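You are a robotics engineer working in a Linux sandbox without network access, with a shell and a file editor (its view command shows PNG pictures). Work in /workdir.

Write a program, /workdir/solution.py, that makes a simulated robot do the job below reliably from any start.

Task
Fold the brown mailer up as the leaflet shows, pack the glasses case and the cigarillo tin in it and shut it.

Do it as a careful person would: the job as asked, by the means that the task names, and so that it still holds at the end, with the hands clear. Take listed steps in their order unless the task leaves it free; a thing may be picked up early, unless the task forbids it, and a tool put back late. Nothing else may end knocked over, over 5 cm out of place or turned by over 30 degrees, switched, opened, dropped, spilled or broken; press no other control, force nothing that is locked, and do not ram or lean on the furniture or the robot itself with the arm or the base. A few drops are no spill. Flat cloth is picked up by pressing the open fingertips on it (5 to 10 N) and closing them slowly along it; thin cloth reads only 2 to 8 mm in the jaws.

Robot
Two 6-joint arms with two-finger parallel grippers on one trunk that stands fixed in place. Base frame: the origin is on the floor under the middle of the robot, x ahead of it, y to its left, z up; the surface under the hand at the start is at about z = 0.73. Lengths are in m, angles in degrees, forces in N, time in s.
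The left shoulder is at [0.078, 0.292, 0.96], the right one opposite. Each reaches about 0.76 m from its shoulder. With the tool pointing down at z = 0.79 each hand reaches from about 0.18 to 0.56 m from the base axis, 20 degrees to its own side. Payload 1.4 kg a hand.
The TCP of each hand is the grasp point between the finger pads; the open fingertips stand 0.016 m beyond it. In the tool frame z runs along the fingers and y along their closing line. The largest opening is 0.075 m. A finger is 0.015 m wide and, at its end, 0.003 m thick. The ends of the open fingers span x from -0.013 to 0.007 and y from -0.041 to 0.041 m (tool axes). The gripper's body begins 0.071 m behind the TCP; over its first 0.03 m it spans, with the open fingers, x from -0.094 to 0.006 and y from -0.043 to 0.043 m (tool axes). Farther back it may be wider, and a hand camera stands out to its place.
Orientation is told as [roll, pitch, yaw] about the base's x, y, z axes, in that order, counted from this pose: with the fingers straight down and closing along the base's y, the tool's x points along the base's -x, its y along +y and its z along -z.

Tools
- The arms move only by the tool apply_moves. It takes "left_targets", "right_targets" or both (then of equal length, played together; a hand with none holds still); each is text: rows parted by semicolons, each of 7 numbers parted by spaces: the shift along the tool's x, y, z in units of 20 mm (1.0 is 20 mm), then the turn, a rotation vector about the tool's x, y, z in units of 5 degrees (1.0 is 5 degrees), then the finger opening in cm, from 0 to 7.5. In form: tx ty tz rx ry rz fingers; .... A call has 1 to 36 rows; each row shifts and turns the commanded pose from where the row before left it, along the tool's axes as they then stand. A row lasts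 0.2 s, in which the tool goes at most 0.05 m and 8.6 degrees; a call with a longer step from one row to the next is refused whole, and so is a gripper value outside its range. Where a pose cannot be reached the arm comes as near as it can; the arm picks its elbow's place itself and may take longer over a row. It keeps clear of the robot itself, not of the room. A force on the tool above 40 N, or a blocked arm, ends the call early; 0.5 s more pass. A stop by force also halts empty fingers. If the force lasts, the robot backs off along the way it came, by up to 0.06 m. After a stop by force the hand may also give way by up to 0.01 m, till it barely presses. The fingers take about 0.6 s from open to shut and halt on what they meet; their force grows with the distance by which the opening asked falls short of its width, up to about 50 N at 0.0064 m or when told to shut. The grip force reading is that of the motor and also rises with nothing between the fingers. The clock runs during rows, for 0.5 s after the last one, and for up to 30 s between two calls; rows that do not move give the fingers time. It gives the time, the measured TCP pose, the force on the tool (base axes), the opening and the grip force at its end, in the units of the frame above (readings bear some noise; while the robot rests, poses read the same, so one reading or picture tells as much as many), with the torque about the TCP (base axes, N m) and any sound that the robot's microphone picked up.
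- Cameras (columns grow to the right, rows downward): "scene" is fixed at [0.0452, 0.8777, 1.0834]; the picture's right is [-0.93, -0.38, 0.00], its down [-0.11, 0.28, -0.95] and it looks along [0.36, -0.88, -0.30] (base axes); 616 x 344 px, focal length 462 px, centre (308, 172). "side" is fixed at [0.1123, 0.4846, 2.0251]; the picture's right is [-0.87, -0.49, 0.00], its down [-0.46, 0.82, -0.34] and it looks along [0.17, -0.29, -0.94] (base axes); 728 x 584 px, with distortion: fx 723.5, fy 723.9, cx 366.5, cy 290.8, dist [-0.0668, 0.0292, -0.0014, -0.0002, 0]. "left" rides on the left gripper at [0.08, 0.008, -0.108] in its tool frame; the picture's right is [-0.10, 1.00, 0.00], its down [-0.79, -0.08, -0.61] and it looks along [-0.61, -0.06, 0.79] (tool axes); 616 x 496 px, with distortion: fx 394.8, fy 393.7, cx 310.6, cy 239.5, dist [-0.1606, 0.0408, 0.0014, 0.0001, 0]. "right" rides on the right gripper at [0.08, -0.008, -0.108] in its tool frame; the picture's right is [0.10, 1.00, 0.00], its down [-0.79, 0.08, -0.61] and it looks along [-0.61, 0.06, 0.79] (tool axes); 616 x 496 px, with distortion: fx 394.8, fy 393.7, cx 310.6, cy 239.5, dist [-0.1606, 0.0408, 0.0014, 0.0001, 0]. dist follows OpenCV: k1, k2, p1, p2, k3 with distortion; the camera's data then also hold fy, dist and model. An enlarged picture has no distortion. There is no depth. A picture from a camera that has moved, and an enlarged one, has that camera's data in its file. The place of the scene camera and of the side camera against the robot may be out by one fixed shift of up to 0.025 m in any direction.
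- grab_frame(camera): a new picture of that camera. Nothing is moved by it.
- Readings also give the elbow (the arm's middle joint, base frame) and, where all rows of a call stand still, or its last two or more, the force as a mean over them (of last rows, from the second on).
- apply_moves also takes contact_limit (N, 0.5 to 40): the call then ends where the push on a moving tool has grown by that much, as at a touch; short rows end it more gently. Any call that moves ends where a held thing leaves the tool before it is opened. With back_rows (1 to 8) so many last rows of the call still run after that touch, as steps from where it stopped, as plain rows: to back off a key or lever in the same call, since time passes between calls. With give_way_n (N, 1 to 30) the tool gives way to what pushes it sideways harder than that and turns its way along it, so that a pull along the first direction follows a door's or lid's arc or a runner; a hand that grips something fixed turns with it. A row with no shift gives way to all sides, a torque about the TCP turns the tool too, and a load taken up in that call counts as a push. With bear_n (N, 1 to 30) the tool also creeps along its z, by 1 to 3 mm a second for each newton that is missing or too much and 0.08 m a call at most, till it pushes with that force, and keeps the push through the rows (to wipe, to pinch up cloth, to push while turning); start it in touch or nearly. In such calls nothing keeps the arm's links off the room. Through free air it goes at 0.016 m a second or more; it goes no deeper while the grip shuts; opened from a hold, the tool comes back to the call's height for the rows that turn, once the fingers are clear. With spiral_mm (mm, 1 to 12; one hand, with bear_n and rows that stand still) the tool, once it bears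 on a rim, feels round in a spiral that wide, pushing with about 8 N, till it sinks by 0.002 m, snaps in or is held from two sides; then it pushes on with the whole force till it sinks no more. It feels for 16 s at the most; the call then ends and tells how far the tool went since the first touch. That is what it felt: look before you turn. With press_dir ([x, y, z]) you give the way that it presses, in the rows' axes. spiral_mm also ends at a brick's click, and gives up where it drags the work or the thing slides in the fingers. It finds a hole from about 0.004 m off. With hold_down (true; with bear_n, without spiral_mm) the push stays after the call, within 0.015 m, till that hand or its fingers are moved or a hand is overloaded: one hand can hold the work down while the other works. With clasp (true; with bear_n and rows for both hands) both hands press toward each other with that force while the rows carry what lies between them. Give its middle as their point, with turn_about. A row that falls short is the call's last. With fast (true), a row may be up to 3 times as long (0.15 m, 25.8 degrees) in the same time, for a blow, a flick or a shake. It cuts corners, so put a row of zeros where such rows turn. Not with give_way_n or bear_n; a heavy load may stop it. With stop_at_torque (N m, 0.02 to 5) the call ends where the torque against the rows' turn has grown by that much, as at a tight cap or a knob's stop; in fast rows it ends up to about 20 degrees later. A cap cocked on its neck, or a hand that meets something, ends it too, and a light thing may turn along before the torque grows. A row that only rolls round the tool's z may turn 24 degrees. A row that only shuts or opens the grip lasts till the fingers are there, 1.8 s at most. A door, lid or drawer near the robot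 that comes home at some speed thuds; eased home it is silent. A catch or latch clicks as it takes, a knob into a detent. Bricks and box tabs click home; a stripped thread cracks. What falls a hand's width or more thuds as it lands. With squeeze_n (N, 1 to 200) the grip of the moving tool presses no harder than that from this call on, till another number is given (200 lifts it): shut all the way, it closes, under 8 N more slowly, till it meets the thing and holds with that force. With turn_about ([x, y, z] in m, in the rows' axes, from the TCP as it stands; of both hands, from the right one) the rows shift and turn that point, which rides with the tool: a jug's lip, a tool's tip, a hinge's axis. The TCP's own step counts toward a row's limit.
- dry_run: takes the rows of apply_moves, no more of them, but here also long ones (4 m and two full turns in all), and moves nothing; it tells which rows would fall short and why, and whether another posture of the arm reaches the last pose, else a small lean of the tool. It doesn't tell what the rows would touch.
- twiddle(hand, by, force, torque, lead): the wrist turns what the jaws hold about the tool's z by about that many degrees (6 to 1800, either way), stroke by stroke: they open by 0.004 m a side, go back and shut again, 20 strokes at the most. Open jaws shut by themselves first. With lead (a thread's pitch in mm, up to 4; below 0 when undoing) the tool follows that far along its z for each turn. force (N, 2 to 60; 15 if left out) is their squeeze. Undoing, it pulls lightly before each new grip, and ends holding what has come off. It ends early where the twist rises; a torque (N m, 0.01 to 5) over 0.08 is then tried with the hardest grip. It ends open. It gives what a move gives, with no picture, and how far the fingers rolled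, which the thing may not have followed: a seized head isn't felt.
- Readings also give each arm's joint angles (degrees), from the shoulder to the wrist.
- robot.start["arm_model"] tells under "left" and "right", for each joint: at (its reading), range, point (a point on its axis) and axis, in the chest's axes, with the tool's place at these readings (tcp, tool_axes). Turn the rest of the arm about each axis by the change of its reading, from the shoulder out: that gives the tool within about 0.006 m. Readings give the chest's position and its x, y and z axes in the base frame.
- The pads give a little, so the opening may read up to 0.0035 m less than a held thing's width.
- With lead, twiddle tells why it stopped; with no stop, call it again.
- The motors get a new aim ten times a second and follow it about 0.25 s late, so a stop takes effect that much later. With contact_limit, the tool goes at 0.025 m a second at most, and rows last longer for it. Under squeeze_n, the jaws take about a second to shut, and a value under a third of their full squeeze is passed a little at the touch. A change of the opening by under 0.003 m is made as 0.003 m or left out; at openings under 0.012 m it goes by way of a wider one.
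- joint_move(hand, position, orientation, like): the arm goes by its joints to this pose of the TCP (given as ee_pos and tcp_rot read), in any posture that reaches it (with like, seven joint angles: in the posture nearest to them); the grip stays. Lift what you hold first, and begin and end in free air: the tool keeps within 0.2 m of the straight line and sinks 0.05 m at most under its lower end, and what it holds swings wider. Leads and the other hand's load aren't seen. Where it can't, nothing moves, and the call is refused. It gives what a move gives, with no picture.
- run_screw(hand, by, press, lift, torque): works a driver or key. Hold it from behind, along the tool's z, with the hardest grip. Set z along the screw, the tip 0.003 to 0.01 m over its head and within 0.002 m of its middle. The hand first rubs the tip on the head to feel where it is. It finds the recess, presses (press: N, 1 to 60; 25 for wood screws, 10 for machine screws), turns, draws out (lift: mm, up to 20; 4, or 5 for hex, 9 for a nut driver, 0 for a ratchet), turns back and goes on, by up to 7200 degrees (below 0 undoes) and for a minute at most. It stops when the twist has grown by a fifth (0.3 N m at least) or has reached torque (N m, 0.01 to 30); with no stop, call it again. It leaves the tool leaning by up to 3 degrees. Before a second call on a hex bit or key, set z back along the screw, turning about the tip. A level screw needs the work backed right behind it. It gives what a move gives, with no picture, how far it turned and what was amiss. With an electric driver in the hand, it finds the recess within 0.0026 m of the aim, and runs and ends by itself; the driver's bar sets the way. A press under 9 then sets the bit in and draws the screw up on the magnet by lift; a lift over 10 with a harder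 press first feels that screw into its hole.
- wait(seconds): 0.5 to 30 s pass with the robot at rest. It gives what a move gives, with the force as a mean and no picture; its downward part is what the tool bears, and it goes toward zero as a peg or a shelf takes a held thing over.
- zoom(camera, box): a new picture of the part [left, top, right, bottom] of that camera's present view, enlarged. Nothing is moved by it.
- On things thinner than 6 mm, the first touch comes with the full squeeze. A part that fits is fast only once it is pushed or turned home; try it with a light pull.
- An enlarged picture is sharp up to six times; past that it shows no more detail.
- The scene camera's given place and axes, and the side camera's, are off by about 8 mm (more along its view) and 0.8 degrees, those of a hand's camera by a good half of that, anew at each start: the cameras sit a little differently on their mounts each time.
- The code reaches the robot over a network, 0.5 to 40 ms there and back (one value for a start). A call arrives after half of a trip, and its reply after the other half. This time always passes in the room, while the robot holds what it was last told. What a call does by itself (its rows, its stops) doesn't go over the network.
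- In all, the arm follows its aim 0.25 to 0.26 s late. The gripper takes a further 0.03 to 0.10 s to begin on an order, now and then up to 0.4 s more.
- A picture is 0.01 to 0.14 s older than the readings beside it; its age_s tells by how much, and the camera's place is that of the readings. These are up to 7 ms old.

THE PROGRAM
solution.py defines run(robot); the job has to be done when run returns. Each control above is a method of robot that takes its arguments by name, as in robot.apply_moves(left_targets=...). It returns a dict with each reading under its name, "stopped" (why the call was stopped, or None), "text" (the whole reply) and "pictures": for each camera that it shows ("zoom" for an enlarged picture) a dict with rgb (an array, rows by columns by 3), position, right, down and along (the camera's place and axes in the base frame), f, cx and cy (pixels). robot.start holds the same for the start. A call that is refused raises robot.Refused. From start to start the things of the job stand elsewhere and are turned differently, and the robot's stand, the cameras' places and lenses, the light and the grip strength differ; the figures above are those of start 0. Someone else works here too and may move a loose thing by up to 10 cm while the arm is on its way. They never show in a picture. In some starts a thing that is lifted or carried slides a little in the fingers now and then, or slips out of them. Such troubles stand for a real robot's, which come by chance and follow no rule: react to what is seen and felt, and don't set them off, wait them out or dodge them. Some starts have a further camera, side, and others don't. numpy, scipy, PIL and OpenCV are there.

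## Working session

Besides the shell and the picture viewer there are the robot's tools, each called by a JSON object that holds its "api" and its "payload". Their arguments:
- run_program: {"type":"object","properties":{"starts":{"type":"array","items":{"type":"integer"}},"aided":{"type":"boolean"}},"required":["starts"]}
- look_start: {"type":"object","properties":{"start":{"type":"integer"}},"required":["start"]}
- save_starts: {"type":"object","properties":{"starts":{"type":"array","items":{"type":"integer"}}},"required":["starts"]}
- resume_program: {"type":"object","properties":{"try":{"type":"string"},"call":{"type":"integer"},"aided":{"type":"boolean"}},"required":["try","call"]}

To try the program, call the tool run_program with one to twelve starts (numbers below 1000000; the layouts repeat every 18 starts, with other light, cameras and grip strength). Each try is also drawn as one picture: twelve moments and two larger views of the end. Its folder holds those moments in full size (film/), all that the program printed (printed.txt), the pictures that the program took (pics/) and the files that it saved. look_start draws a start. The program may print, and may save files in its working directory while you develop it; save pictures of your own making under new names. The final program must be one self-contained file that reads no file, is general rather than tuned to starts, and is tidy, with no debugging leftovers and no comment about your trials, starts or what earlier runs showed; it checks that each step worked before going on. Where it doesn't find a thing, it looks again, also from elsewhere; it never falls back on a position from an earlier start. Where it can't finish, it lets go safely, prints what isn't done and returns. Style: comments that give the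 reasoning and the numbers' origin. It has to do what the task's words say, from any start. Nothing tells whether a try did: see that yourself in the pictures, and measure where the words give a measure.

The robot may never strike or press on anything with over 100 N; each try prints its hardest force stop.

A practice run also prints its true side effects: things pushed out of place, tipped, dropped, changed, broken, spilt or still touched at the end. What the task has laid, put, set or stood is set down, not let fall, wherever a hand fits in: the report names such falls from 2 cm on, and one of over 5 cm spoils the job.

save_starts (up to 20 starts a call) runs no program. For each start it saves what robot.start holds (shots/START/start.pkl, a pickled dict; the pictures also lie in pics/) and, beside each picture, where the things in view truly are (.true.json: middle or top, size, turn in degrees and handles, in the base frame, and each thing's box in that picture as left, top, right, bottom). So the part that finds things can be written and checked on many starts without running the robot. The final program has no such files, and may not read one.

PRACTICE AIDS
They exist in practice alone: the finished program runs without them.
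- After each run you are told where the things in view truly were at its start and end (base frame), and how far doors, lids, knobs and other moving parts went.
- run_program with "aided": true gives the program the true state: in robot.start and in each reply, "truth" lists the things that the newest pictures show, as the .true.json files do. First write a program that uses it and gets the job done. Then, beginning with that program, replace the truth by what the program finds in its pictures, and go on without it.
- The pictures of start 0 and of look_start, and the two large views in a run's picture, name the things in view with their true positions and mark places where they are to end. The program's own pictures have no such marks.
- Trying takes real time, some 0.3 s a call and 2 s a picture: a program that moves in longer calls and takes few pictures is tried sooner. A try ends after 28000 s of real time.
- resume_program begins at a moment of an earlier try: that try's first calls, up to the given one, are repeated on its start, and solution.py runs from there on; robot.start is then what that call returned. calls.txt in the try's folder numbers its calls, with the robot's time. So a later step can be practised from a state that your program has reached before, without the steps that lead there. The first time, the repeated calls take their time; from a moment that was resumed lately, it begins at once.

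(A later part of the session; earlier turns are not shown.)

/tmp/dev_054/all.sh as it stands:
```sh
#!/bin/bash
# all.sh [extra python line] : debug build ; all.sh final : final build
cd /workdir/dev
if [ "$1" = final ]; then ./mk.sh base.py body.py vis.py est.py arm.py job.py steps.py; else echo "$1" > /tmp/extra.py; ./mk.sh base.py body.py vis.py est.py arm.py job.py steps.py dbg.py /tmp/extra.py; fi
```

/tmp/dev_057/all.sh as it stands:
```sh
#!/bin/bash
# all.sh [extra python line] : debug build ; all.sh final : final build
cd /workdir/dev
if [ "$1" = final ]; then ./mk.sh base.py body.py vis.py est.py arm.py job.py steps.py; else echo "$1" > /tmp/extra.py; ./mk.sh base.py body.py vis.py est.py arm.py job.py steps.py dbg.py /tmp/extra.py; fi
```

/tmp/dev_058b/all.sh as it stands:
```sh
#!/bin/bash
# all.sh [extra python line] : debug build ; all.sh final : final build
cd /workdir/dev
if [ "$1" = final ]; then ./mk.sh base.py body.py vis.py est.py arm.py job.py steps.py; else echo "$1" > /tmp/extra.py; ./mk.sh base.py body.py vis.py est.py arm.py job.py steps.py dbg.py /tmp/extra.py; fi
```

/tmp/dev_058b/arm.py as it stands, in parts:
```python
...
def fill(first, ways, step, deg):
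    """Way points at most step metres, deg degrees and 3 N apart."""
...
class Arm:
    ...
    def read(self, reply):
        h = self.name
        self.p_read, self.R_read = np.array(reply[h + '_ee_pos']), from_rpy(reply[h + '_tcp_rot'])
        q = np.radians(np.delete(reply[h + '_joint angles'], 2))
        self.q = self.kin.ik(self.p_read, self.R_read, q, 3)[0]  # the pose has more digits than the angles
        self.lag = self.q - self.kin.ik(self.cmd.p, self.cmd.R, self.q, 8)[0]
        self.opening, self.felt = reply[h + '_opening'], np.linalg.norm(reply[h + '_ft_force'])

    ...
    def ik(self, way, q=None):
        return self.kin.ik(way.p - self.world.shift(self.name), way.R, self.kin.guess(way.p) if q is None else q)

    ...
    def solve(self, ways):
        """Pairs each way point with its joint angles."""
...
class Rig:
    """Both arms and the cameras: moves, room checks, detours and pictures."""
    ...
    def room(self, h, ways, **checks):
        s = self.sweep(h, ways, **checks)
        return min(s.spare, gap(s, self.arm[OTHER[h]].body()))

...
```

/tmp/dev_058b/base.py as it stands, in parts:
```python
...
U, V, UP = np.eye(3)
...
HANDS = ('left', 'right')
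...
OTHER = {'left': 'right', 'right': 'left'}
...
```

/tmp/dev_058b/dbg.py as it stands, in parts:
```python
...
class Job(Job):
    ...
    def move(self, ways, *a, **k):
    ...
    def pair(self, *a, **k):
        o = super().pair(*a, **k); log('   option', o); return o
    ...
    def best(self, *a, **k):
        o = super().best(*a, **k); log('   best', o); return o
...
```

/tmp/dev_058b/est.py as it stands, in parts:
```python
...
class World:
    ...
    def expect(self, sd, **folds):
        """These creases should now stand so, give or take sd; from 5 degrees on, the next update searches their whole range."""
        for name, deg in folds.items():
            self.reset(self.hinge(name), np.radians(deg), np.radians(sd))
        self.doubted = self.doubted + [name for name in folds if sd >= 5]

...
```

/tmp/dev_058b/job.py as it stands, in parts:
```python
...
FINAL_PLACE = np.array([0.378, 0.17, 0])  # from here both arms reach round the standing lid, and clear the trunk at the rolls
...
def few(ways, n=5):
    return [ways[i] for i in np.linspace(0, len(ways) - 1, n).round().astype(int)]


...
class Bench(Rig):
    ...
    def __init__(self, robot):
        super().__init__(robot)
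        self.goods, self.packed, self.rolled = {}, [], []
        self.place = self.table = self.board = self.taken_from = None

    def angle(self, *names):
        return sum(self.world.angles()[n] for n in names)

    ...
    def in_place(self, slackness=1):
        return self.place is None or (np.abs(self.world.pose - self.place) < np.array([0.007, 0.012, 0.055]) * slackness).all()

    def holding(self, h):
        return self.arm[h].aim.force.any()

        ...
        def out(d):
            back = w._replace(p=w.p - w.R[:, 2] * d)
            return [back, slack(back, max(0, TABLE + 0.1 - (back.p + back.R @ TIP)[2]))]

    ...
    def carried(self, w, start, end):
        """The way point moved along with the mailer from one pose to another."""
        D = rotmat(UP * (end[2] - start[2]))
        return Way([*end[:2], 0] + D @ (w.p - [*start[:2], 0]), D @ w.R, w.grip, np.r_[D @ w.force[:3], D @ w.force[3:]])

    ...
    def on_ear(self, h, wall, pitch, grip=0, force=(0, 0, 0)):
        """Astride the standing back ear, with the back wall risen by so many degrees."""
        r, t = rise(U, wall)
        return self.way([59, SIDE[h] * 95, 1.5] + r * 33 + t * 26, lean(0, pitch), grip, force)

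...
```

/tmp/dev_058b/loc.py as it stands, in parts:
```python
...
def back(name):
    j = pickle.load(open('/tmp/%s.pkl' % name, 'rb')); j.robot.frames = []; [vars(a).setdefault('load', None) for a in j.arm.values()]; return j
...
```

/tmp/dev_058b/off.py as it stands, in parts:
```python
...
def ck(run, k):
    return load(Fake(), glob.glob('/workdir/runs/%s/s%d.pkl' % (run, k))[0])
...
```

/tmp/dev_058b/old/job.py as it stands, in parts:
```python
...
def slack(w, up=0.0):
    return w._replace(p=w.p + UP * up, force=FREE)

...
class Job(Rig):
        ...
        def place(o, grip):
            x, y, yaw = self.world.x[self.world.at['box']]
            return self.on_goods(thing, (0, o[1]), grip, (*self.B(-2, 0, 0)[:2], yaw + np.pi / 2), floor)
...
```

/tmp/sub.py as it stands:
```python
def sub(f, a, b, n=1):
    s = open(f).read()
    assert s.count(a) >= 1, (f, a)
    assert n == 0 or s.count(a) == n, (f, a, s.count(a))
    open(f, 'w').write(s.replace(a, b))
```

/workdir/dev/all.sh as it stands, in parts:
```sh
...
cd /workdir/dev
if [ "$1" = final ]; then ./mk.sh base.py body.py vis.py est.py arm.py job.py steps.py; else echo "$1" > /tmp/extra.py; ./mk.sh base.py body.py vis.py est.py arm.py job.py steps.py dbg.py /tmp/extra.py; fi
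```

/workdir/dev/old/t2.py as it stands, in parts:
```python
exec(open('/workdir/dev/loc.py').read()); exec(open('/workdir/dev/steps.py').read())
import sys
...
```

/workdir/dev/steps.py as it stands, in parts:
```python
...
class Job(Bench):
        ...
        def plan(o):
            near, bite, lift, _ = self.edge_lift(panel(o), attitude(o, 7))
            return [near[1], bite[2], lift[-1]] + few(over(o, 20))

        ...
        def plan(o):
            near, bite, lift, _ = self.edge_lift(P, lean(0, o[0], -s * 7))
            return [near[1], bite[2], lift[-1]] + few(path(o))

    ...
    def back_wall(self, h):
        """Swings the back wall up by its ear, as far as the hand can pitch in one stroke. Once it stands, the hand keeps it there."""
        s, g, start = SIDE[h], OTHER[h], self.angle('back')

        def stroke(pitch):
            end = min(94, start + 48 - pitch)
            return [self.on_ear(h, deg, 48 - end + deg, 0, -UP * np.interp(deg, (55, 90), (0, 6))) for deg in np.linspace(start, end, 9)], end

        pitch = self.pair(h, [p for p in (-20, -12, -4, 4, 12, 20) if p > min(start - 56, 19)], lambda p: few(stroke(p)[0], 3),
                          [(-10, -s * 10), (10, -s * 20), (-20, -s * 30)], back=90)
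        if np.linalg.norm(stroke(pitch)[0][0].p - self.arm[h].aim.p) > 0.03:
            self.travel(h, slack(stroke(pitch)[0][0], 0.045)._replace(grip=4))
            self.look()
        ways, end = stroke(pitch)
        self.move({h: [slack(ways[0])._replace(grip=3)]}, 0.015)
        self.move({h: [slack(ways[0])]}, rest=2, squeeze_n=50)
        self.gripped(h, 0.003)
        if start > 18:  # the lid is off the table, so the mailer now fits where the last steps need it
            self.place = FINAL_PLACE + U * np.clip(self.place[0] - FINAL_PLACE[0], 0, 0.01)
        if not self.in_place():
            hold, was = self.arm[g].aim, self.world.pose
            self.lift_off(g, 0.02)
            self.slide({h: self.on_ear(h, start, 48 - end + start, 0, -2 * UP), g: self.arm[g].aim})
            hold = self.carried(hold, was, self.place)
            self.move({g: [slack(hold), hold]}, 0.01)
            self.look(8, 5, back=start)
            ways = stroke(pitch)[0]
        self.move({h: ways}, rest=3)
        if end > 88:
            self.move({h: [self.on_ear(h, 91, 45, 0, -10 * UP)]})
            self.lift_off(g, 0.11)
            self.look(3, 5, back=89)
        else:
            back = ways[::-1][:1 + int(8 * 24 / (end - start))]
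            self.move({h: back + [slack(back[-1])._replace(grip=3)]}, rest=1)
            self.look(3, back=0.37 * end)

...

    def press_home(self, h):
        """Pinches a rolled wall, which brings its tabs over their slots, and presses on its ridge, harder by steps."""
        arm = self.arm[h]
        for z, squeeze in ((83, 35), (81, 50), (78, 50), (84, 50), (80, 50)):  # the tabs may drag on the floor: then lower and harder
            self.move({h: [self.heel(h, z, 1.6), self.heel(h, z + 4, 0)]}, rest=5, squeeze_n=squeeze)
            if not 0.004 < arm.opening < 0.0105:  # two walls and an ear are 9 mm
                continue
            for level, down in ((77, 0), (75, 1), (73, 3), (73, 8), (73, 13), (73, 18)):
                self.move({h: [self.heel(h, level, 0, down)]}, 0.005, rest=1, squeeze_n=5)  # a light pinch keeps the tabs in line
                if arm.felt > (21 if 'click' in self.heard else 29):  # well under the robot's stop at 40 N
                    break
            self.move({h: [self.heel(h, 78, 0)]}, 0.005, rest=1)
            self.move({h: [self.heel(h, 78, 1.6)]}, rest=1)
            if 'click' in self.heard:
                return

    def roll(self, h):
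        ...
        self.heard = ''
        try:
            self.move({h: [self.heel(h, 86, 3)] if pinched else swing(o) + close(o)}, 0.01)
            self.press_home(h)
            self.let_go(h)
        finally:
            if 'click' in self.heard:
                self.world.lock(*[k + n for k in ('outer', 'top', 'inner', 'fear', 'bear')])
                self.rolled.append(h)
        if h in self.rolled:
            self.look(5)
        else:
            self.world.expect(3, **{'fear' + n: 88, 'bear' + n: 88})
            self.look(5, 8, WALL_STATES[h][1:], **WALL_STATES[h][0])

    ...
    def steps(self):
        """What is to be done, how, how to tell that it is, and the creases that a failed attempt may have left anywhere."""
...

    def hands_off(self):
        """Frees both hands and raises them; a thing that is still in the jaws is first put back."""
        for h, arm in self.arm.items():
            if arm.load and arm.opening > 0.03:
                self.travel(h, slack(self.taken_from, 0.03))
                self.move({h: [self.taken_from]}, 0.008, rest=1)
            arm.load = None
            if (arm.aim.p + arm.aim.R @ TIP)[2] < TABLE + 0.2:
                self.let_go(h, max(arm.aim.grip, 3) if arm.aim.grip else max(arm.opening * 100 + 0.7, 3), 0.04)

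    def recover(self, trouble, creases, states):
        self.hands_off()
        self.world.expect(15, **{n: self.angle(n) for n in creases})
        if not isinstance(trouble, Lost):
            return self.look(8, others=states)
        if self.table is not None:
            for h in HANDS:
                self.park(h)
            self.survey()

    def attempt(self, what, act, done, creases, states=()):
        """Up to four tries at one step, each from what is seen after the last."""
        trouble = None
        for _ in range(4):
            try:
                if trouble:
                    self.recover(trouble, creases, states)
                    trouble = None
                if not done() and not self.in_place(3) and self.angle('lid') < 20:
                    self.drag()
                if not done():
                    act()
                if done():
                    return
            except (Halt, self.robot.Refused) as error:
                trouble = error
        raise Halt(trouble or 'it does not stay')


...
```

```bash
cd /workdir; cat dev/dbg.py | cut -c1-220
```

```text
import pickle, sys, time, traceback
np.set_printoptions(precision=1, suppress=True, linewidth=200)
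SHORT = {'front wall': 'front', 'back wall': 'back', 'lid': 'lid'}
for _s, _n in LETTER.items():
    SHORT.update({_s + ' front ear': 'fear' + _n, _s + ' back ear': 'bear' + _n, _s + ' outer wall': 'outer' + _n, _s + ' wall top': 'top' + _n, _s + ' inner wall': 'inner' + _n, _s + ' lid wing': 'wing' + _n})
def truth(r):
    return {t['name'].replace('brown mailer', '').strip() or 'box': t for t in r.get('truth') or []}
def tangles(T):
    return {SHORT.get(n, 'flap' if 'flap' in n else n): t['now'] for n, t in T.items() if 'now' in t}
class Counted:
    npic = 0
    def __init__(self, robot, n=0): self._r, self.n, self.start, self.Refused, self.last, self.pics, self.T = robot, n, robot.start, robot.Refused, robot.start, {}, truth(robot.start)
    def __getattr__(self, k):
        def f(**kw):
            r = getattr(self._r, k)(**kw); self.n += 1
            if 'time_s' in r: self.last = r
            self.npic += len(r.get('pictures') or ())
            self.T = {**self.T, **truth(r)}
            if r.get('stopped'): log('   STOP', r['stopped'][:150])
            if 'click' in r.get('text', '') or 'thud' in r.get('text', ''): log('   SOUND', re.findall(r'click|thud', r['text']))
            return r
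        return f
def log(*a, show=False):
    s = ' '.join(map(str, a)); open('log.txt', 'a').write(s + '\n')
    if show: print(s)
FIX = True
SPLIT = {}
class Job(Job):
    def __init__(self, robot):
        super().__init__(Counted(robot)); self.shown = {}; self.k = 0
    def changes(self):
        T = self.robot.T; new = {n: a for n, a in tangles(T).items() if abs(a - self.shown.get(n, 0)) > 0.9}; self.shown.update(new); b = T.get('box')
        s = ' '.join('%s=%.0f' % x for x in new.items())
        for n in ['box'] + list(GOODS):
            if n in T:
                t = '%s %.0f %.0f%s %.0f t%.0f' % (n[-4:], *np.array(T[n]['centre'][:2]) * 1000, '' if n == 'box' else ' %.0f' % (T[n]['centre'][2] * 1000), T[n].get('yaw', 0) + 90, T[n].get('tilt', 0))
                if self.shown.get('_' + n) != t: s += ' ' + t; self.shown['_' + n] = t
        return s
    def where(self):
        f = sys._getframe(2)
        while f.f_code.co_name in ('work', 'push_over') and f.f_back: f = f.f_back
        return '%5.1f #%d %s:%d' % (self.robot.last['time_s'], self.robot.n, f.f_code.co_name, f.f_lineno)
    def move(self, ways, *a, **k):
        f = sys._getframe(1)
        while f.f_code.co_name in ('work', 'push_over'): f = f.f_back
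        n, c = max(map(len, ways.values())), SPLIT.get(f.f_code.co_name)
        if c and n > 8:
            for i in range(0, n, c): self.move({h: w[i:i + c] or w[-1:] for h, w in ways.items()}, *a, **{**k, 'rest': k.get('rest', 0) * (i + c >= n)})
            return
        try: super().move(ways, *a, **k)
        finally:
            out = []
            for h in ways:
                arm = self.arm[h]; p, R = arm.true(); Rb = self.world.frame()[0]
                out.append('%s %s e%s g%.0f F%s' % (h[0], self.to_box(p + R @ TIP).round().astype(int), ((p + R @ TIP - arm.aim.p - arm.aim.R @ TIP) @ Rb * 1000).round().astype(int), arm.opening * 1000, (np.array(self.ro
            log(self.where(), '|', self.changes(), '|', re.sub(r'\[ +', '[', re.sub(' +', ' ', ' '.join(out))))
    def masked(self, view):
        view.n = self.robot.npic
        return super().masked(view)
    def errors(self):
        T = self.robot.T; W = self.world
        if 'box' not in T: return None, {}
        box = np.r_[T['box']['centre'][:2], np.radians(T['box']['yaw'] + 90)]; A = W.angles()
        return box, {n: A[n] - a for n, a in tangles(T).items() if n in A}
    def record(self, kind, pre, views, args, where):
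        W = self.world; box, E = self.errors()
        slim = [{k: cv2.imencode('.png', a)[1] if k == 'hidden' else a for k, a in vars(v).items() if k not in ('rgb', 'warm', 'light')} for v in views]
        pickle.dump(dict(kind=kind, where=where, pre=pre, post=(W.x.copy(), W.P.copy()), views=slim, args=args, box=box, folds=tangles(self.robot.T)), open('looks.pkl', 'ab'))
        if box is None: return log(where, kind, 'm%.2f' % W.match(views), W.pose * [1000, 1000, 57.3], ' '.join('%s=%.0f' % x for x in W.angles().items() if abs(x[1]) > 2))
        d = (W.pose - box) * [1000, 1000, 57.3]; bad = {}
        for n in 'LR':
            if 'top' + n in E and 'inner' + n in E: E['top' + n] += E.pop('inner' + n)
        E = {n: e for n, e in E.items() if W.loose[HINGES.index(n)]}; bad = [n for n, e in E.items() if abs(e) > 9]
        log(where, kind.upper(), 'm%.2f' % W.match(views), 'box', d, ' '.join('%s%+.0f' % x for x in E.items() if abs(x[1]) > 2.5), 'FIXED' * bool(FIX and bad))
        if FIX:
            for n in bad:
                for m in [n] + ['inner' + n[-1]] * (n[:3] == 'top'): W.reset(W.hinge(m), np.radians(tangles(self.robot.T)[m]), 0.03)
    def close_up(self):
        v = super().close_up(); self.seen.append(v); return v
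    seen = []
    def view(self, name):
        v = super().view(name); self.seen.append(v); return v
    def look(self, slid=1.5, sd=8, others=(), **folds):
        W = self.world; pre = W.x.copy(), W.P.copy(), list(W.doubted); self.seen = []; t = time.process_time()
        try: return super().look(slid, sd, others, **folds)
        finally: self.record('look', pre, self.seen, (slid, sd, folds, others), self.where() + ' %.1fs' % (time.process_time() - t)); self.seen = []
    def calibrate(self):
        W = self.world; pre = W.x.copy(), W.P.copy(), list(W.doubted); self.seen = []
        pickle.dump({h: vars(k) for h, k in W.kin.items()}, open('kin.pkl', 'wb'))
        try: super().calibrate()
        finally: self.record('calib', pre, self.seen, (), self.where()); self.seen = []
        log('arms', *[np.degrees(W.x[W.at[h]][:6]) for h in HANDS], *[W.x[W.at[h + ' cam'][:3]] * 1000 for h in HANDS], {n: p * [1000, 1000, 57.3] for n, p in self.goods.items()})
    def hold(self, h, w):
        log('   hold', h, self.to_box(w.p + w.R @ TIP).round(), Rotation.from_matrix(self.world.frame()[0].T @ w.R @ R0.T).as_euler('xyz', degrees=True).round()); super().hold(h, w)
    def pair(self, *a, **k):
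        o = super().pair(*a, **k); log('   option', o); return o
    def drag(self):
        log('   place', self.place * [1000, 1000, 57.3]); super().drag()
    def best(self, *a, **k):
        o = super().best(*a, **k); log('   best', o); return o
    def recover(self, trouble, *a):
        log('%5.1f #%d TROUBLE' % (self.robot.last['time_s'], self.robot.n), str(trouble)[:90], show=True); super().recover(trouble, *a)
    def attempt(self, what, *a):
        log('--', self.k, what, '#%d' % self.robot.n)
        try: super().attempt(what, *a)
        except Halt: raise
        except Exception:
            log(traceback.format_exc()); print('ERROR'); raise Halt('error')
        self.k += 1; r, self.robot, self.seen = self.robot, None, []
        pickle.dump(dict(n=r.n, T=r.T, world={k: v for k, v in vars(self.world).items() if k != 'kin'}, kin={h: vars(k) for h, k in self.world.kin.items()}, scene=vars(self.scene),
                         arm={h: {k: tuple(v) if k in ('aim', 'cmd') else v for k, v in vars(a).items() if k not in ('world', 'kin')} for h, a in self.arm.items()},
                         extra={k: v for k, v in vars(self).items() if k not in ('robot', 'world', 'arm', 'scene', 'taken_from')}), open('s%d.pkl' % self.k, 'wb'))
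        self.robot = r
def load(robot, path):
    d = pickle.load(open(path, 'rb'))
    def make(cls, v): o = object.__new__(cls); vars(o).update(v); return o
    j = make(Job, d['extra']); j.robot = Counted(robot, d['n']); j.taken_from = None; j.robot.T = d['T']; j.scene = make(View, d['scene'])
    j.world = make(World, d['world']); j.world.kin = {h: make(Kin, d['kin'][h]) for h in HANDS}; j.arm = {}; vars(j.world).setdefault('loose', np.ones(16, bool))
    for h in HANDS:
        a = j.arm[h] = make(Arm, d['arm'][h]); a.aim, a.cmd, a.world, a.kin = Way(*a.aim), Way(*a.cmd), j.world, j.world.kin[h]; vars(a).setdefault('load', None)
    pickle.dump(d['kin'], open('kin.pkl', 'wb'))
    return j
RESUME, LAST = None, 99
def run(robot):
    job = load(robot, RESUME) if RESUME else Job(robot)
    todo = job.steps()[job.k:LAST]
    try:
        while todo:
            job.attempt(*todo[0]); todo.pop(0)
    except Halt as why:
        log('Not done: %s (%s).' % (todo[0][0], why), show=True)
    try:
        job.hands_off()
        for h in HANDS: job.park(h)
    except (Halt, robot.Refused) as why:
        log('The hands could not be parked (%s).' % why, show=True)
    log('END %.0f s' % job.robot.last['time_s'], show=True)
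```

```bash
cd /workdir; for r in 058_start0 058_start4 058_start6 058_start7 058_start10 058_start12 058_start14 058_start15 058_start17; do echo "== $r"; sed -n '/^-- 9 /,/^-- 10 /p' runs/$r/log.txt | grep "hold right\|option\|back_wall:157\|back_wall:1583\|slide:" | sed 's/ t0//g' | cut -c1-90 | sed 's/^[0-9.]* #[0-9]* //; s/| l .*//' | tr '\n' ';' | cut -c1-600; echo; done
```

```text
== 058_start0
   hold right [ 13. -19.   6.] [  2. -40.  23.];   option -12;back_wall:1576 | back=57 bearL=88 box 358 208 1 ;back_wall:1583 | back=19 box 360 207 0 ;   option -12;slide:1329 | bearL=91 box 371 177 -2 t1 ;back_wall:1573 | outerR=48 bearL=90 box 380 168 0 | r [15 -27 5] e[0 -5 0] g0 F;back_wall:1574 1.1s LOOK m0.83 box [-1.6  0.9 -0.2] bearL-4 topL+5 ;back_wall:1576 | back=77 bearL=89 box 377 169 1 ;back_wall:1583 | back=29 bearL=88 ;   option -12;back_wall:1576 | back=87 bearL=89 box 375 170 3 ;back_wall:1583 | back=35 bearL=88 ;   option -20;back_wall:1576 | back=90 bearL=88 box 373 171 4 ;b

== 058_start4
   hold right [ -6. -11.   5.] [ 22. -23.  -9.];   option -12;back_wall:1576 | back=57 bearL=90 box 382 178 0 ;back_wall:1583 | back=19 bearL=84 box 383 177 0 ;   option -12;back_wall:1576 | back=77 box 379 179 2 ;back_wall:1583 | back=28 bearL=84 ;   option -20;back_wall:1576 | back=89 bearL=89 box 376 181 4 t1 ;back_wall:1578 | back=88 box 376 181 4 ;

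== 058_start6
   hold right [ 13. -19.   6.] [  2. -40.  23.];   option -12;back_wall:1576 | back=58 bearL=90 box 369 171 0 ;back_wall:1583 | back=20 bearL=87 ;   option -20;slide:1329 |  box 370 171 0 t2 ;back_wall:1573 | outerR=47 back=21 box 384 169 0 | r [16 -21 9] e[1 0 3] g0 F[-;back_wall:1574 1.0s LOOK m0.85 box [0.3 0.3 0.2] topL+5 bearL-5 ;back_wall:1576 | back=86 box 383 170 1 ;back_wall:1583 | back=33 bearL=87 ;   option -20;back_wall:1576 | back=92 box 382 170 2 ;back_wall:1578 | back=89 ;

== 058_start7
   hold right [ -6. -11.   5.] [ 22. -23.  -9.];   option -12;back_wall:1576 | back=58 box 364 216 -16 ;back_wall:1583 | back=19 bearL=90 ;   option -12;slide:1329 | outerR=45 box 375 180 -2 ;back_wall:1573 |  box 378 176 -1 | r [-3 -14 7] e[1 -2 3] g0 F[-1 -3 22];back_wall:1574 1.9s LOOK m0.74 box [-1.   0.4  0.3] outerR+3 ;back_wall:1576 | back=77 bearL=90 box 377 177 0 ;back_wall:1583 | back=29 ;   option -20;back_wall:1576 | back=91 box 375 177 1 t1 ;back_wall:1578 | back=89 box 375 178 1 ;

== 058_start10
   hold right [ -6. -11.   5.] [ 22. -23.  -9.];   option -12;back_wall:1576 | back=56 bearL=89 box 359 186 2 ;back_wall:1583 | back=19 bearL=87 box 359 186 1 ;   option -12;slide:1329 | bearL=91 box 353 189 -3 t1 ;back_wall:1573 | outerR=47 back=20 bearL=90 box 365 180 -3 | r [-4 -18 5] e[-1 ;back_wall:1574 1.0s LOOK m0.86 box [-0.5 -0.3  0.4] bearL-5 topL+5 ;back_wall:1576 | back=77 box 360 183 0 ;back_wall:1583 | back=28 bearL=87 ;   option -20;slide:1329 |  box 370 175 -1 t1 ;back_wall:1573 |  box 375 170 -1 | r [-3 -20 4] e[1 -4 0] g0 F[0 -3 21];back_wall:1574 1.0s LOOK m0.84 box [ 0.1 -1

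== 058_start12
   hold right [ -6. -11.   5.] [ 22. -23.  -9.];   option -12;back_wall:1576 | outerL=26 back=57 box 380 179 1 ;back_wall:1583 | bearL=88 back=19 ;   option -12;back_wall:1576 | bearL=89 back=77 box 377 181 3 ;back_wall:1583 | bearL=88 back=29 ;   option -20;back_wall:1576 | back=92 box 375 182 4 t1 ;back_wall:1578 | back=89 box 375 182 4 ;

== 058_start14
   hold right [ -6. -11.   5.] [ 22. -23.  -9.];   option -4;back_wall:1576 | back=50 box 389 175 -1 ;back_wall:1583 | back=15 bearL=87 ;   option -12;back_wall:1576 | back=74 box 387 176 0 ;back_wall:1583 | back=27 bearL=87 ;   option -12;back_wall:1576 | back=86 box 386 177 1 ;back_wall:1583 | back=33 bearL=87 ;   option -20;back_wall:1576 | back=92 ;back_wall:1578 | back=90 ;

== 058_start15
   hold right [ -6. -11.   5.] [ 22. -23.  -9.];   option -12;back_wall:1576 | back=58 bearL=90 box 378 237 4 ;back_wall:1583 | back=19 bearL=86 box 379 236 4 ;   option -12;slide:1329 |  box 373 176 -1 t1 ;back_wall:1573 |  box 379 171 -1 | r [-8 -11 7] e[-4 2 2] g0 F[-1 -1 21];back_wall:1574 1.0s LOOK m0.83 box [0.1 1.  0.3] bearL-7 ;back_wall:1576 | back=78 bearL=90 box 377 172 1 ;back_wall:1583 | back=29 bearL=86 ;   option -12;back_wall:1576 | back=87 bearL=89 box 374 173 2 ;back_wall:1578 | back=85 ;

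== 058_start17
   hold right [ -6. -11.   5.] [ 22. -23.  -9.];   option -12;slide:1329 |  box 388 181 -2 ;back_wall:1573 | outerR=45 back=-1 box 392 179 -1 t2 | r [-10 -12 8] e[-4 -1 3];back_wall:1574 1.9s LOOK m0.76 box [-1.2 -0.7 -0.5] topR+3 back+3 topL+5 bearL-;back_wall:1576 | back=58 outerL=22 box 387 182 2 ;back_wall:1583 | back=19 bearL=88 ;   option -12;slide:1329 |  box 383 173 0 ;back_wall:1573 |  box 384 172 0 | r [-9 -14 6] e[0 0 2] g0 F[-2 -2 19];back_wall:1574 0.9s LOOK m0.82 box [-0.3  0.2  0. ] topR+3 topL+7 bearL-4 ;back_wall:1576 | back=78 bearL=90 box 382 173 1 ;back_wall:1583 | back=29 
```

```bash
cd /workdir/dev; cat > /tmp/e2.py <<'EOF'
exec(open('/tmp/sub.py').read())
f='steps.py'
sub(f, """        pitch = self.pair(h, [p for p in (-20, -12, -4, 4, 12, 20) if p > min(start - 56, 19)], lambda p: few(stroke(p)[0], 3),
                          [(-10, -s * 10), (10, -s * 20), (-20, -s * 30)], back=90)
""", """        pitches = [p for p in (-20, -12, -4, 4, 12, 20) if p > min(start - 56, 19)]
        if self.anchor and self.holding(g):
            pitch = self.best(h, pitches, lambda p: few(stroke(p)[0], 3), enough=0.006)
        else:
            pitch = self.pair(h, pitches, lambda p: few(stroke(p)[0], 3), [(-10, -s * 10), (10, -s * 20), (-20, -s * 30)], back=90)
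            self.anchor, self.laid = (g, self.arm[g].aim), self.place
""")
sub(f, """        if start > 18:  # the lid is off the table, so the mailer now fits where the last steps need it
            self.place = FINAL_PLACE + U * np.clip(self.place[0] - FINAL_PLACE[0], 0, 0.01)
""", """        # The higher the lid is off the table, the nearer the mailer can come to where the last steps need it.
        final = FINAL_PLACE + U * np.clip(self.laid[0] - FINAL_PLACE[0], 0, 0.01)
        self.place = self.laid + (final - self.laid) * np.interp(start, (3, 17), (0, 1))
""")
sub(f, """            hold = self.carried(hold, was, self.place)
            self.move({g: [slack(hold), hold]}, 0.01)
""", """            hold = self.carried(hold, was, self.place)
            self.anchor = g, hold
            self.move({g: [slack(hold), hold]}, 0.01)
""")
sub(f, """            self.move({h: [self.on_ear(h, 91, 45, 0, -10 * UP)]})
""", """            self.move({h: [self.on_ear(h, 91, 45, 0, -10 * UP)]})
            self.anchor = h, self.arm[h].aim
""")
sub(f, """                self.rolled.append(h)
""", """                self.rolled.append(h)
                self.anchor = None
""")
sub(f, """    def hands_off(self):
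        \"\"\"Frees both hands and raises them; a thing that is still in the jaws is first put back.\"\"\"
        for h, arm in self.arm.items():
""", """    def hands_off(self, hands=HANDS):
        \"\"\"Frees the hands and raises them; a thing that is still in the jaws is first put back.\"\"\"
        for h in hands:
            arm = self.arm[h]
""")
sub(f, """        self.hands_off()
        self.world.expect(15, **{n: self.angle(n) for n in creases})
        if not isinstance(trouble, Lost):
""", """        if self.anchor:
            h, hold = self.anchor
            self.move({h: [hold]}, 0.01)
            self.hands_off([OTHER[h]])
        else:
            self.hands_off()
        self.world.expect(15, **{n: self.angle(n) for n in creases})
        if self.anchor or not isinstance(trouble, Lost):
""")
sub(f, "if not done() and not self.in_place(3) and self.angle('lid') < 20:", "if not (done() or self.anchor or self.in_place(3)) and self.angle('lid') < 20:")
f='job.py'
sub(f, """        self.place = self.table = self.board = self.taken_from = None
""", """        self.place = self.laid = self.table = self.board = self.taken_from = None
        self.anchor = None  # a hand and its hold that must stay: until a side is locked, a raised lid would tip the mailer back
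""")
sub('dbg.py', "'taken_from')}", "'taken_from', 'anchor')}")
sub('dbg.py', "j.taken_from = None;", "j.taken_from = j.anchor = None;")
EOF
python3 /tmp/e2.py; cd /workdir; for r in 058_start12 058_start15 058_start6; do echo == $r; sed -n '/^-- 9 /,/^-- 11 /p' runs/$r/log.txt | grep "press_home\|SOUND\|STOP\|roll:" | sed 's/ t0//g; s/press_home//' | cut -c1-130; done
```

```text
== 058_start12
402.8 #263 roll:1640 0.3s LOOK m0.87 box [-0.9  1.3 -0.2] bearL-3 
410.5 #264 roll:1643 | fearR=90 topR=98 innerR=62 outerR=90 bearR=90 box 374 186 4 | r [20 -82 28] e[-9 6 -5] g25 F[-4 0 9]
412.7 #265 :1594 | bearL=88 topR=75 innerR=105 box 378 185 6 | r [26 -90 28] e[-6 4 -4] g9 F[1 3 0]
414.0 #266 :1598 |  | r [26 -90 30] e[-6 4 7] g9 F[-4 -1 8]
414.9 #267 :1598 |  box 378 185 7 | r [27 -91 30] e[-5 4 10] g9 F[-5 -2 12]
415.9 #268 :1598 |  | r [27 -91 30] e[-5 4 12] g9 F[-6 -3 14]
417.0 #269 :1598 |  | r [28 -91 31] e[-3 4 13] g9 F[-7 -3 18]
418.1 #270 :1598 |  | r [29 -91 31] e[-3 4 13] g9 F[-8 -3 23]
419.3 #271 :1598 | topR=77 innerR=104 | r [29 -92 30] e[-2 3 12] g9 F[-8 -4 27]
421.4 #272 :1601 |  box 378 185 7 t1 | r [29 -91 29] e[-3 4 6] g9 F[-2 0 1]
422.5 #273 :1602 | topR=79 innerR=100 box 378 185 7 | r [31 -93 28] e[-1 2 5] g16 F[0 1 1]
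   SOUND ['click', 'click']
424.5 #274 :1594 |  | r [30 -91 27] e[-2 3 -3] g9 F[0 2 0]
425.6 #275 :1598 |  | r [30 -92 29] e[-2 3 7] g9 F[-3 -1 5]
426.6 #276 :1598 |  | r [30 -92 29] e[-2 3 9] g9 F[-6 -3 9]
427.5 #277 :1598 |  | r [31 -92 30] e[-1 3 11] g9 F[-5 -2 13]
428.6 #278 :1598 |  | r [31 -91 30] e[0 4 12] g9 F[-6 -3 17]
429.8 #279 :1598 |  | r [32 -91 30] e[0 4 12] g9 F[-7 -3 22]
431.5 #280 :1601 | topR=80 | r [31 -91 28] e[-1 4 5] g9 F[-1 0 1]
432.6 #281 :1602 | innerR=99 | r [31 -94 26] e[-1 1 3] g16 F[0 1 0]
435.9 #286 roll:1651 0.4s LOOK m0.92 box [-1.   2.  -0.7]  
452.7 #300 roll:1640 0.8s LOOK m0.77 box [-1.  -0.8  0.4]  
460.9 #301 roll:1643 | innerL=65 topL=96 outerL=90 bearL=90 fearL=90 | l [11 87 27] e[-17 -1 -6] g24 F[-9 1 15]
   STOP stopped in row 1 (right hand): the force on the tool passed its limit at 40 N (the readings are from after the stop); the 
461.5 #302 :1594 | innerL=96 topL=74 box 381 183 6 | l [14 88 28] e[0 0 0] g16 F[0 3 1]
486.3 #318 roll:1640 0.4s LOOK m0.81 box [-0.2  0.8  0.1] topL-4 bearL-5 front+3 
489.1 #319 roll:1643 |  | l [22 98 26] e[-9 3 -5] g30 F[1 0 1]
   SOUND ['click', 'click']
491.1 #320 :1594 | topL=80 front=88 box 378 178 9 | l [25 95 27] e[-7 0 -5] g9 F[3 -2 0]
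492.4 #321 :1598 |  box 379 178 9 | l [25 95 26] e[-7 0 4] g9 F[-9 0 18]
493.3 #322 :1598 |  box 379 178 8 | l [26 95 27] e[-5 1 7] g9 F[-12 1 21]
494.3 #323 :1601 |  | l [27 95 27] e[-5 0 4] g9 F[-7 -1 7]
495.2 #324 :1602 | innerL=99 back=89 | l [23 98 24] e[-9 3 0] g16 F[-1 -1 1]
498.5 #329 roll:1651 0.4s LOOK m0.81 box [ 0.3 -0.1  0.3]  
== 058_start15
416.9 #274 roll:1640 0.4s LOOK m0.91 box [0.  0.7 0.3] bearL-5 
424.7 #275 roll:1643 | bearL=90 outerR=90 fearR=90 bearR=90 topR=92 innerR=71 box 373 177 2 | r [17 -81 29] e[-12 6 -4] g24 F[-3 0
426.6 #276 :1594 | bearL=88 bearR=90 topR=70 innerR=110 box 377 175 4 | r [25 -90 29] e[-7 5 -3] g9 F[1 3 -2]
427.9 #277 :1598 |  | r [24 -90 30] e[-8 5 8] g9 F[-6 0 8]
428.9 #278 :1598 |  | r [24 -90 30] e[-8 5 10] g9 F[-5 -1 8]
429.9 #279 :1598 |  | r [24 -89 30] e[-7 5 12] g9 F[-6 -2 11]
431.0 #280 :1598 |  | r [25 -89 30] e[-7 6 12] g9 F[-6 -2 17]
432.1 #281 :1598 | innerR=110 | r [25 -87 30] e[-7 8 12] g9 F[-8 -1 22]
433.2 #282 :1598 | topR=71 | r [25 -87 30] e[-7 8 12] g9 F[-10 -1 26]
435.4 #283 :1601 |  box 377 175 4 t1 | r [27 -91 31] e[-5 4 7] g9 F[-3 1 3]
436.5 #284 :1602 | topR=69 box 377 175 5 | r [30 -93 29] e[-2 2 6] g16 F[0 1 0]
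438.4 #285 :1594 | topR=68 innerR=112 box 377 174 4 | r [29 -91 28] e[-2 4 -2] g9 F[0 2 -2]
439.5 #286 :1598 |  box 377 174 5 | r [28 -91 29] e[-3 4 7] g9 F[-2 0 7]
440.4 #287 :1598 |  | r [28 -91 29] e[-3 4 8] g8 F[-4 -4 8]
441.4 #288 :1598 |  | r [29 -90 29] e[-3 4 11] g8 F[-6 -3 11]
442.5 #289 :1598 |  | r [29 -89 29] e[-3 5 11] g8 F[-5 -1 15]
443.6 #290 :1598 |  | r [29 -89 29] e[-3 6 11] g8 F[-6 -2 20]
444.7 #291 :1598 |  | r [28 -88 29] e[-3 7 11] g9 F[-7 -2 25]
446.9 #292 :1601 |  | r [30 -91 29] e[-2 4 6] g8 F[-1 1 0]
448.0 #293 :1602 | topR=70 innerR=106 | r [30 -91 28] e[-2 4 5] g16 F[1 1 -2]
449.9 #294 :1594 | innerR=111 box 377 173 5 | r [30 -92 28] e[-2 3 1] g9 F[0 2 -2]
451.0 #295 :1598 |  | r [29 -91 28] e[-3 4 6] g9 F[-3 0 5]
451.9 #296 :1598 |  | r [29 -91 28] e[-3 4 8] g9 F[-3 -3 6]
452.9 #297 :1598 |  | r [29 -91 28] e[-3 4 10] g9 F[-4 -1 10]
454.0 #298 :1598 |  | r [29 -90 28] e[-3 5 10] g9 F[-5 -1 16]
455.1 #299 :1598 |  | r [29 -89 28] e[-3 6 10] g9 F[-6 -2 20]
   SOUND ['click', 'click']
456.8 #300 :1598 | topR=84 innerR=96 | r [28 -89 25] e[-3 6 7] g10 F[-3 -1 23]
458.9 #301 :1601 |  | r [30 -92 25] e[-1 3 2] g10 F[0 1 0]
460.0 #302 :1602 | innerR=95 | r [30 -93 24] e[-2 1 1] g16 F[1 1 -1]
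463.3 #307 roll:1651 0.4s LOOK m0.89 box [ 0.7  1.3 -0.5] bearL-3 
481.2 #321 roll:1640 0.8s LOOK m0.81 box [-0.6  2.7 -0.3]  
489.6 #322 roll:1643 | outerL=90 fearL=90 topL=98 bearL=90 innerL=63 box 378 173 4 | l [12 84 27] e[-16 -4 -6] g25 F[-10 2 17]
491.5 #323 :1594 | topL=88 innerL=78 box 380 173 3 | l [17 85 26] e[-14 -9 -6] g21 F[-4 3 3]
493.5 #324 :1594 | topL=84 innerL=83 box 381 173 3 | l [18 86 26] e[-14 -9 -4] g20 F[-7 4 6]
495.4 #325 :1594 | topL=73 innerL=107 box 383 172 2 | l [22 91 27] e[-9 -4 0] g9 F[-4 -2 3]
   SOUND ['click', 'click']
497.0 #326 :1598 | front=89 back=89 topL=81 innerL=100 box 384 172 1 | l [27 91 24] e[-5 -4 2] g10 F[-6 0 7]
497.9 #327 :1598 |  | l [27 91 24] e[-4 -4 4] g10 F[-8 0 15]
498.9 #328 :1598 | topL=86 innerL=94 box 385 172 1 | l [28 91 23] e[-4 -4 5] g10 F[-10 1 18]
500.0 #329 :1598 | topL=89 innerL=91 | l [28 91 23] e[-3 -4 5] g10 F[-10 0 24]
501.3 #330 :1601 |  | l [28 91 22] e[-4 -4 -1] g10 F[1 -1 -3]
502.4 #331 :1602 |  | l [26 92 22] e[-5 -3 -1] g15 F[0 1 -2]
505.7 #336 roll:1651 0.4s LOOK m0.84 box [-1.2  1.5  0.2]  
== 058_start6
485.6 #330 roll:1640 0.4s LOOK m0.89 box [-0.3  0.3 -0.6] topL+5 bearL-5 
493.4 #331 roll:1643 | fearR=90 outerR=90 topR=99 bearR=90 innerR=62 box 382 173 2 | r [19 -82 29] e[-9 6 -3] g25 F[-4 0 7]
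495.4 #332 :1594 | topR=77 bearL=89 innerR=104 box 385 171 4 | r [26 -91 31] e[-6 4 -1] g9 F[2 5 -3]
496.7 #333 :1598 |  | r [26 -91 31] e[-6 4 9] g9 F[-4 0 7]
497.7 #334 :1598 |  | r [26 -91 31] e[-6 4 11] g9 F[-5 -1 9]
498.6 #335 :1598 |  | r [26 -91 32] e[-6 4 14] g9 F[-5 -1 13]
499.8 #336 :1598 | topR=78 innerR=103 | r [27 -90 32] e[-4 4 14] g9 F[-7 -3 19]
500.9 #337 :1598 |  | r [27 -90 33] e[-4 4 14] g9 F[-8 -2 22]
502.1 #338 :1598 | topR=79 innerR=101 | r [28 -90 32] e[-4 4 14] g9 F[-9 -2 27]
504.2 #339 :1601 |  box 385 171 4 t1 | r [29 -91 31] e[-3 3 8] g9 F[-2 0 1]
   SOUND ['click', 'click']
505.2 #340 :1602 | topR=80 innerR=99 box 385 171 4 | r [31 -94 29] e[0 1 6] g16 F[0 1 -1]
508.5 #345 roll:1651 0.3s LOOK m0.91 box [ 0.  -0.1  0.1] topL+5 bearL-3 
525.3 #359 roll:1640 0.4s LOOK m0.86 box [-0.5  0.6 -0.3] topL+5 
533.1 #360 roll:1643 | fearL=90 outerL=90 topL=93 bearL=90 innerL=69 box 385 169 4 | l [15 86 24] e[-14 -2 -9] g25 F[-7 3 12]
535.1 #361 :1594 | topL=75 innerL=105 box 387 168 3 | l [20 94 24] e[-12 -1 -8] g9 F[-4 -1 1]
   SOUND ['click', 'click']
536.5 #362 :1598 | topL=88 innerL=92 box 388 168 3 | l [22 94 20] e[-10 -1 -2] g9 F[-12 0 19]
537.4 #363 :1601 |  | l [23 94 20] e[-9 -1 -3] g9 F[-8 0 14]
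538.6 #364 :1602 | innerL=91 | l [26 92 22] e[-6 -3 -1] g16 F[-2 0 2]
541.9 #369 roll:1651 0.4s LOOK m0.89 box [-0.7  0.3  0.3]  
```

```bash
cd /workdir/dev; grep -n "anchor" steps.py job.py dbg.py | cut -c1-140; cat off.py; cat > /tmp/b1.py <<'EOF'
exec(open('/workdir/dev/off.py').read())
def walk(run):
    j = ck(run, 9); W = j.world; j.anchor = j.laid = None; out = [run, (W.pose * [1000, 1000, 57.3]).round()]
    def move(ways, *a, **k):
        for h, p in ways.items():
            arm = j.arm[h]
            for w, q in arm.solve(fill(arm.aim, p, .025, 7)): arm.aim, arm.q_aim = w, q
    def travel(h, w): arm = j.arm[h]; arm.aim, arm.q_aim = w, arm.ik(w)[0]
    def look(*a, **f): W.expect(1, **{k: v * (0.33 / 0.37 if k == 'back' and v < 80 and len(a) == 1 else 1) for k, v in f.items()})
    def best(h, options, plan, *a, **k):
        o = Rig.best(j, h, options, plan, *a, **k); out.append('p%s(%.0f)' % (o, j.room(h, plan(o)) * 1000)); return o
    j.move, j.travel, j.look, j.best, j.settle, j.gripped = move, travel, look, best, lambda *a: 0, lambda *a: 0
    for i in range(8):
        if j.holding('left') and j.angle('back') > 80: break
        try: j.back_wall('left')
        except Halt as e: out.append('HALT %s' % e); break
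        out.append('-> %.0f @%s |' % (j.angle('back'), (W.pose * [1000, 1000, 57.3]).round()))
    return ' '.join(map(str, out))
from multiprocessing import Pool
with Pool(8) as p:
    for l in p.map(walk, ['058_start%d' % k for k in (11, 0, 7, 10, 15, 17, 14)]): print(l)
EOF
python3 - <<'EOF'
exec(open('/tmp/sub.py').read())
sub('/workdir/dev/steps.py', "        if end > 88:\n", "        if end > 90:\n")
EOF
python3 /tmp/b1.py
```

```text
steps.py:194:        if self.anchor and self.holding(g):
steps.py:198:            self.anchor, self.laid = (g, self.arm[g].aim), self.place
steps.py:214:            self.anchor = g, hold
steps.py:221:            self.anchor = h, self.arm[h].aim
steps.py:293:                self.anchor = None
steps.py:583:        if self.anchor:
steps.py:584:            h, hold = self.anchor
steps.py:590:        if self.anchor or not isinstance(trouble, Lost):
steps.py:605:                if not (done() or self.anchor or self.in_place(3)) and self.angle('lid') < 20:
job.py:41:        self.anchor = None  # a hand and its hold that must stay: until a side is locked, a raised lid would tip the mailer back
dbg.py:114:                         extra={k: v for k, v in vars(self).items() if k not in ('robot', 'world', 'arm', 'scene', 'taken_from', 
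dbg.py:119:    j = make(Job, d['extra']); j.robot = Counted(robot, d['n']); j.taken_from = j.anchor = None; j.robot.T = d['T']; j.scene = ma
# offline: load a real checkpoint for planning experiments
import sys, os, glob
os.chdir('/tmp')
for f in 'base body vis est arm job steps dbg'.split(): exec(compile(open('/workdir/dev/%s.py' % f).read(), f, 'exec'))
class Stop(Exception): pass
class Fake:
    start = {}; Refused = Stop
def ck(run, k):
    return load(Fake(), glob.glob('/workdir/runs/%s/s%d.pkl' % (run, k))[0])
def parts(j, h, ways, other=None):
    arm = j.arm[h]; kin = arm.kin; q = None
    for w in ways:
        q, err = arm.ik(w, q); o = arm.order(q, w.force); b, bo = arm.balls(q, w.grip), balls(kin, o, w.grip)
        d = np.linalg.norm(np.maximum(np.maximum(TRUNK[0][0] - bo[:, :3], bo[:, :3] - TRUNK[1][0]), 0), axis=-1) - bo[:, 3]
        print('  ', h, j.to_box(w.p).round(), 'err %.3f' % err, np.degrees(q).round(), 'beam %.0f/%.0f (ball %d)' % (off_trunk(b, 0) * 1000, d.min() * 1000, d.argmin()),
              '' if other is None else 'other %.0f/%.0f' % (apart(b, other.true) * 1000, apart(bo, other.ordered) * 1000))
058_start11 [336. 200.   4.] -> 9 @[336. 200.   4.] | p12(7) -> 15 @[351. 187.   2.] | p-4(8) -> 22 @[371. 174.   0.] | p-20(9) -> 89 @[378. 170.   0.] |
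058_start0 [363. 205.  -3.] -> 20 @[363. 205.  -3.] | p-12(19) -> 26 @[378. 170.   0.] | p-12(19) -> 28 @[378. 170.   0.] | p-12(19) -> 29 @[378. 170.   0.] | p-12(19) -> 29 @[378. 170.   0.] | p-12(19) -> 30 @[378. 170.   0.] | p-12(19) -> 30 @[378. 170.   0.] | p-12(19) -> 30 @[378. 170.   0.] |
058_start7 [364. 215. -17.] -> 20 @[364. 215. -17.] | p-12(25) -> 26 @[378. 170.   0.] | p-12(30) -> 28 @[378. 170.   0.] | p-20(9) -> 89 @[378. 170.   0.] |
058_start10 [364. 182.  -2.] -> 20 @[364. 182.  -2.] | p-12(29) -> 26 @[378. 170.   0.] | p-12(24) -> 28 @[378. 170.   0.] | p-12(25) -> 29 @[378. 170.   0.] | p-12(25) -> 29 @[378. 170.   0.] | p-12(25) -> 30 @[378. 170.   0.] | p-20(6) -> 89 @[378. 170.   0.] |
058_start15 [382. 235.   2.] -> 20 @[382. 235.   2.] | p-12(21) -> 26 @[380. 170.   0.] | p-12(22) -> 28 @[380. 170.   0.] | p-12(23) -> 29 @[380. 170.   0.] | p-12(23) -> 29 @[380. 170.   0.] | p-12(23) -> 30 @[380. 170.   0.] | p-12(23) -> 30 @[380. 170.   0.] | p-12(23) -> 30 @[380. 170.   0.] |
058_start17 [394. 183.  -2.] -> 20 @[385. 180.  -2.] | p-12(28) -> 26 @[385. 180.  -2.] | p-12(30) -> 28 @[385. 180.  -2.] | p-20(8) -> 89 @[385. 180.  -2.] |
058_start14 [392. 175.  -2.] -> 17 @[392. 175.  -2.] | p-12(18) -> 25 @[392. 175.  -2.] | p-12(21) -> 28 @[392. 175.  -2.] | p-12(22) -> 29 @[392. 175.  -2.] | p-12(22) -> 29 @[392. 175.  -2.] | p-12(23) -> 30 @[392. 175.  -2.] | p-12(23) -> 30 @[392. 175.  -2.] | p-12(23) -> 30 @[392. 175.  -2.] |
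```

```bash
cd /workdir/dev; python3 - <<'EOF'
exec(open('/tmp/sub.py').read())
f='/workdir/dev/steps.py'
sub(f, "        if end > 90:\n            self.move({h: [self.on_ear(h, 91, 45, 0, -10 * UP)]})", "        if end > 88:\n            self.move({h: [self.on_ear(h, 91, min(48, 139 - end), 0, -10 * UP)]})")
sub(f, "few(stroke(p)[0], 3), enough=0.006)", "few(stroke(p)[0], 3), enough=0.003)")
sub('/tmp/b1.py', '0.33 / 0.37', '0.35 / 0.37')
EOF
python3 /tmp/b1.py
./all.sh 'FIX=False'; python3 -m pyflakes ../solution.py | head
```

```text
058_start11 [336. 200.   4.] -> 10 @[336. 200.   4.] | p4(4) -> 19 @[353. 186.   2.] | p-12(5) -> 28 @[378. 170.   0.] | p-20(10) -> 89 @[378. 170.   0.] |
058_start0 [363. 205.  -3.] -> 21 @[363. 205.  -3.] | p-12(19) -> 28 @[378. 170.   0.] | p-12(19) -> 89 @[378. 170.   0.] |
058_start7 [364. 215. -17.] -> 21 @[364. 215. -17.] | p-12(25) -> 28 @[378. 170.   0.] | p-20(8) -> 89 @[378. 170.   0.] |
058_start10 [364. 182.  -2.] -> 21 @[364. 182.  -2.] | p-12(29) -> 28 @[378. 170.   0.] | p-12(25) -> 89 @[378. 170.   0.] |
058_start15 [382. 235.   2.] -> 21 @[382. 235.   2.] | p-12(21) -> 28 @[380. 170.   0.] | p-12(23) -> 89 @[380. 170.   0.] |
058_start17 [394. 183.  -2.] -> 21 @[385. 180.  -2.] | p-12(28) -> 28 @[385. 180.  -2.] | p-20(7) -> 89 @[385. 180.  -2.] |
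058_start14 [392. 175.  -2.] -> 18 @[392. 175.  -2.] | p-12(19) -> 27 @[392. 175.  -2.] | p-12(22) -> 31 @[392. 175.  -2.] | p-20(7) -> 89 @[392. 175.  -2.] |
python3.13: No module named pyflakes
```

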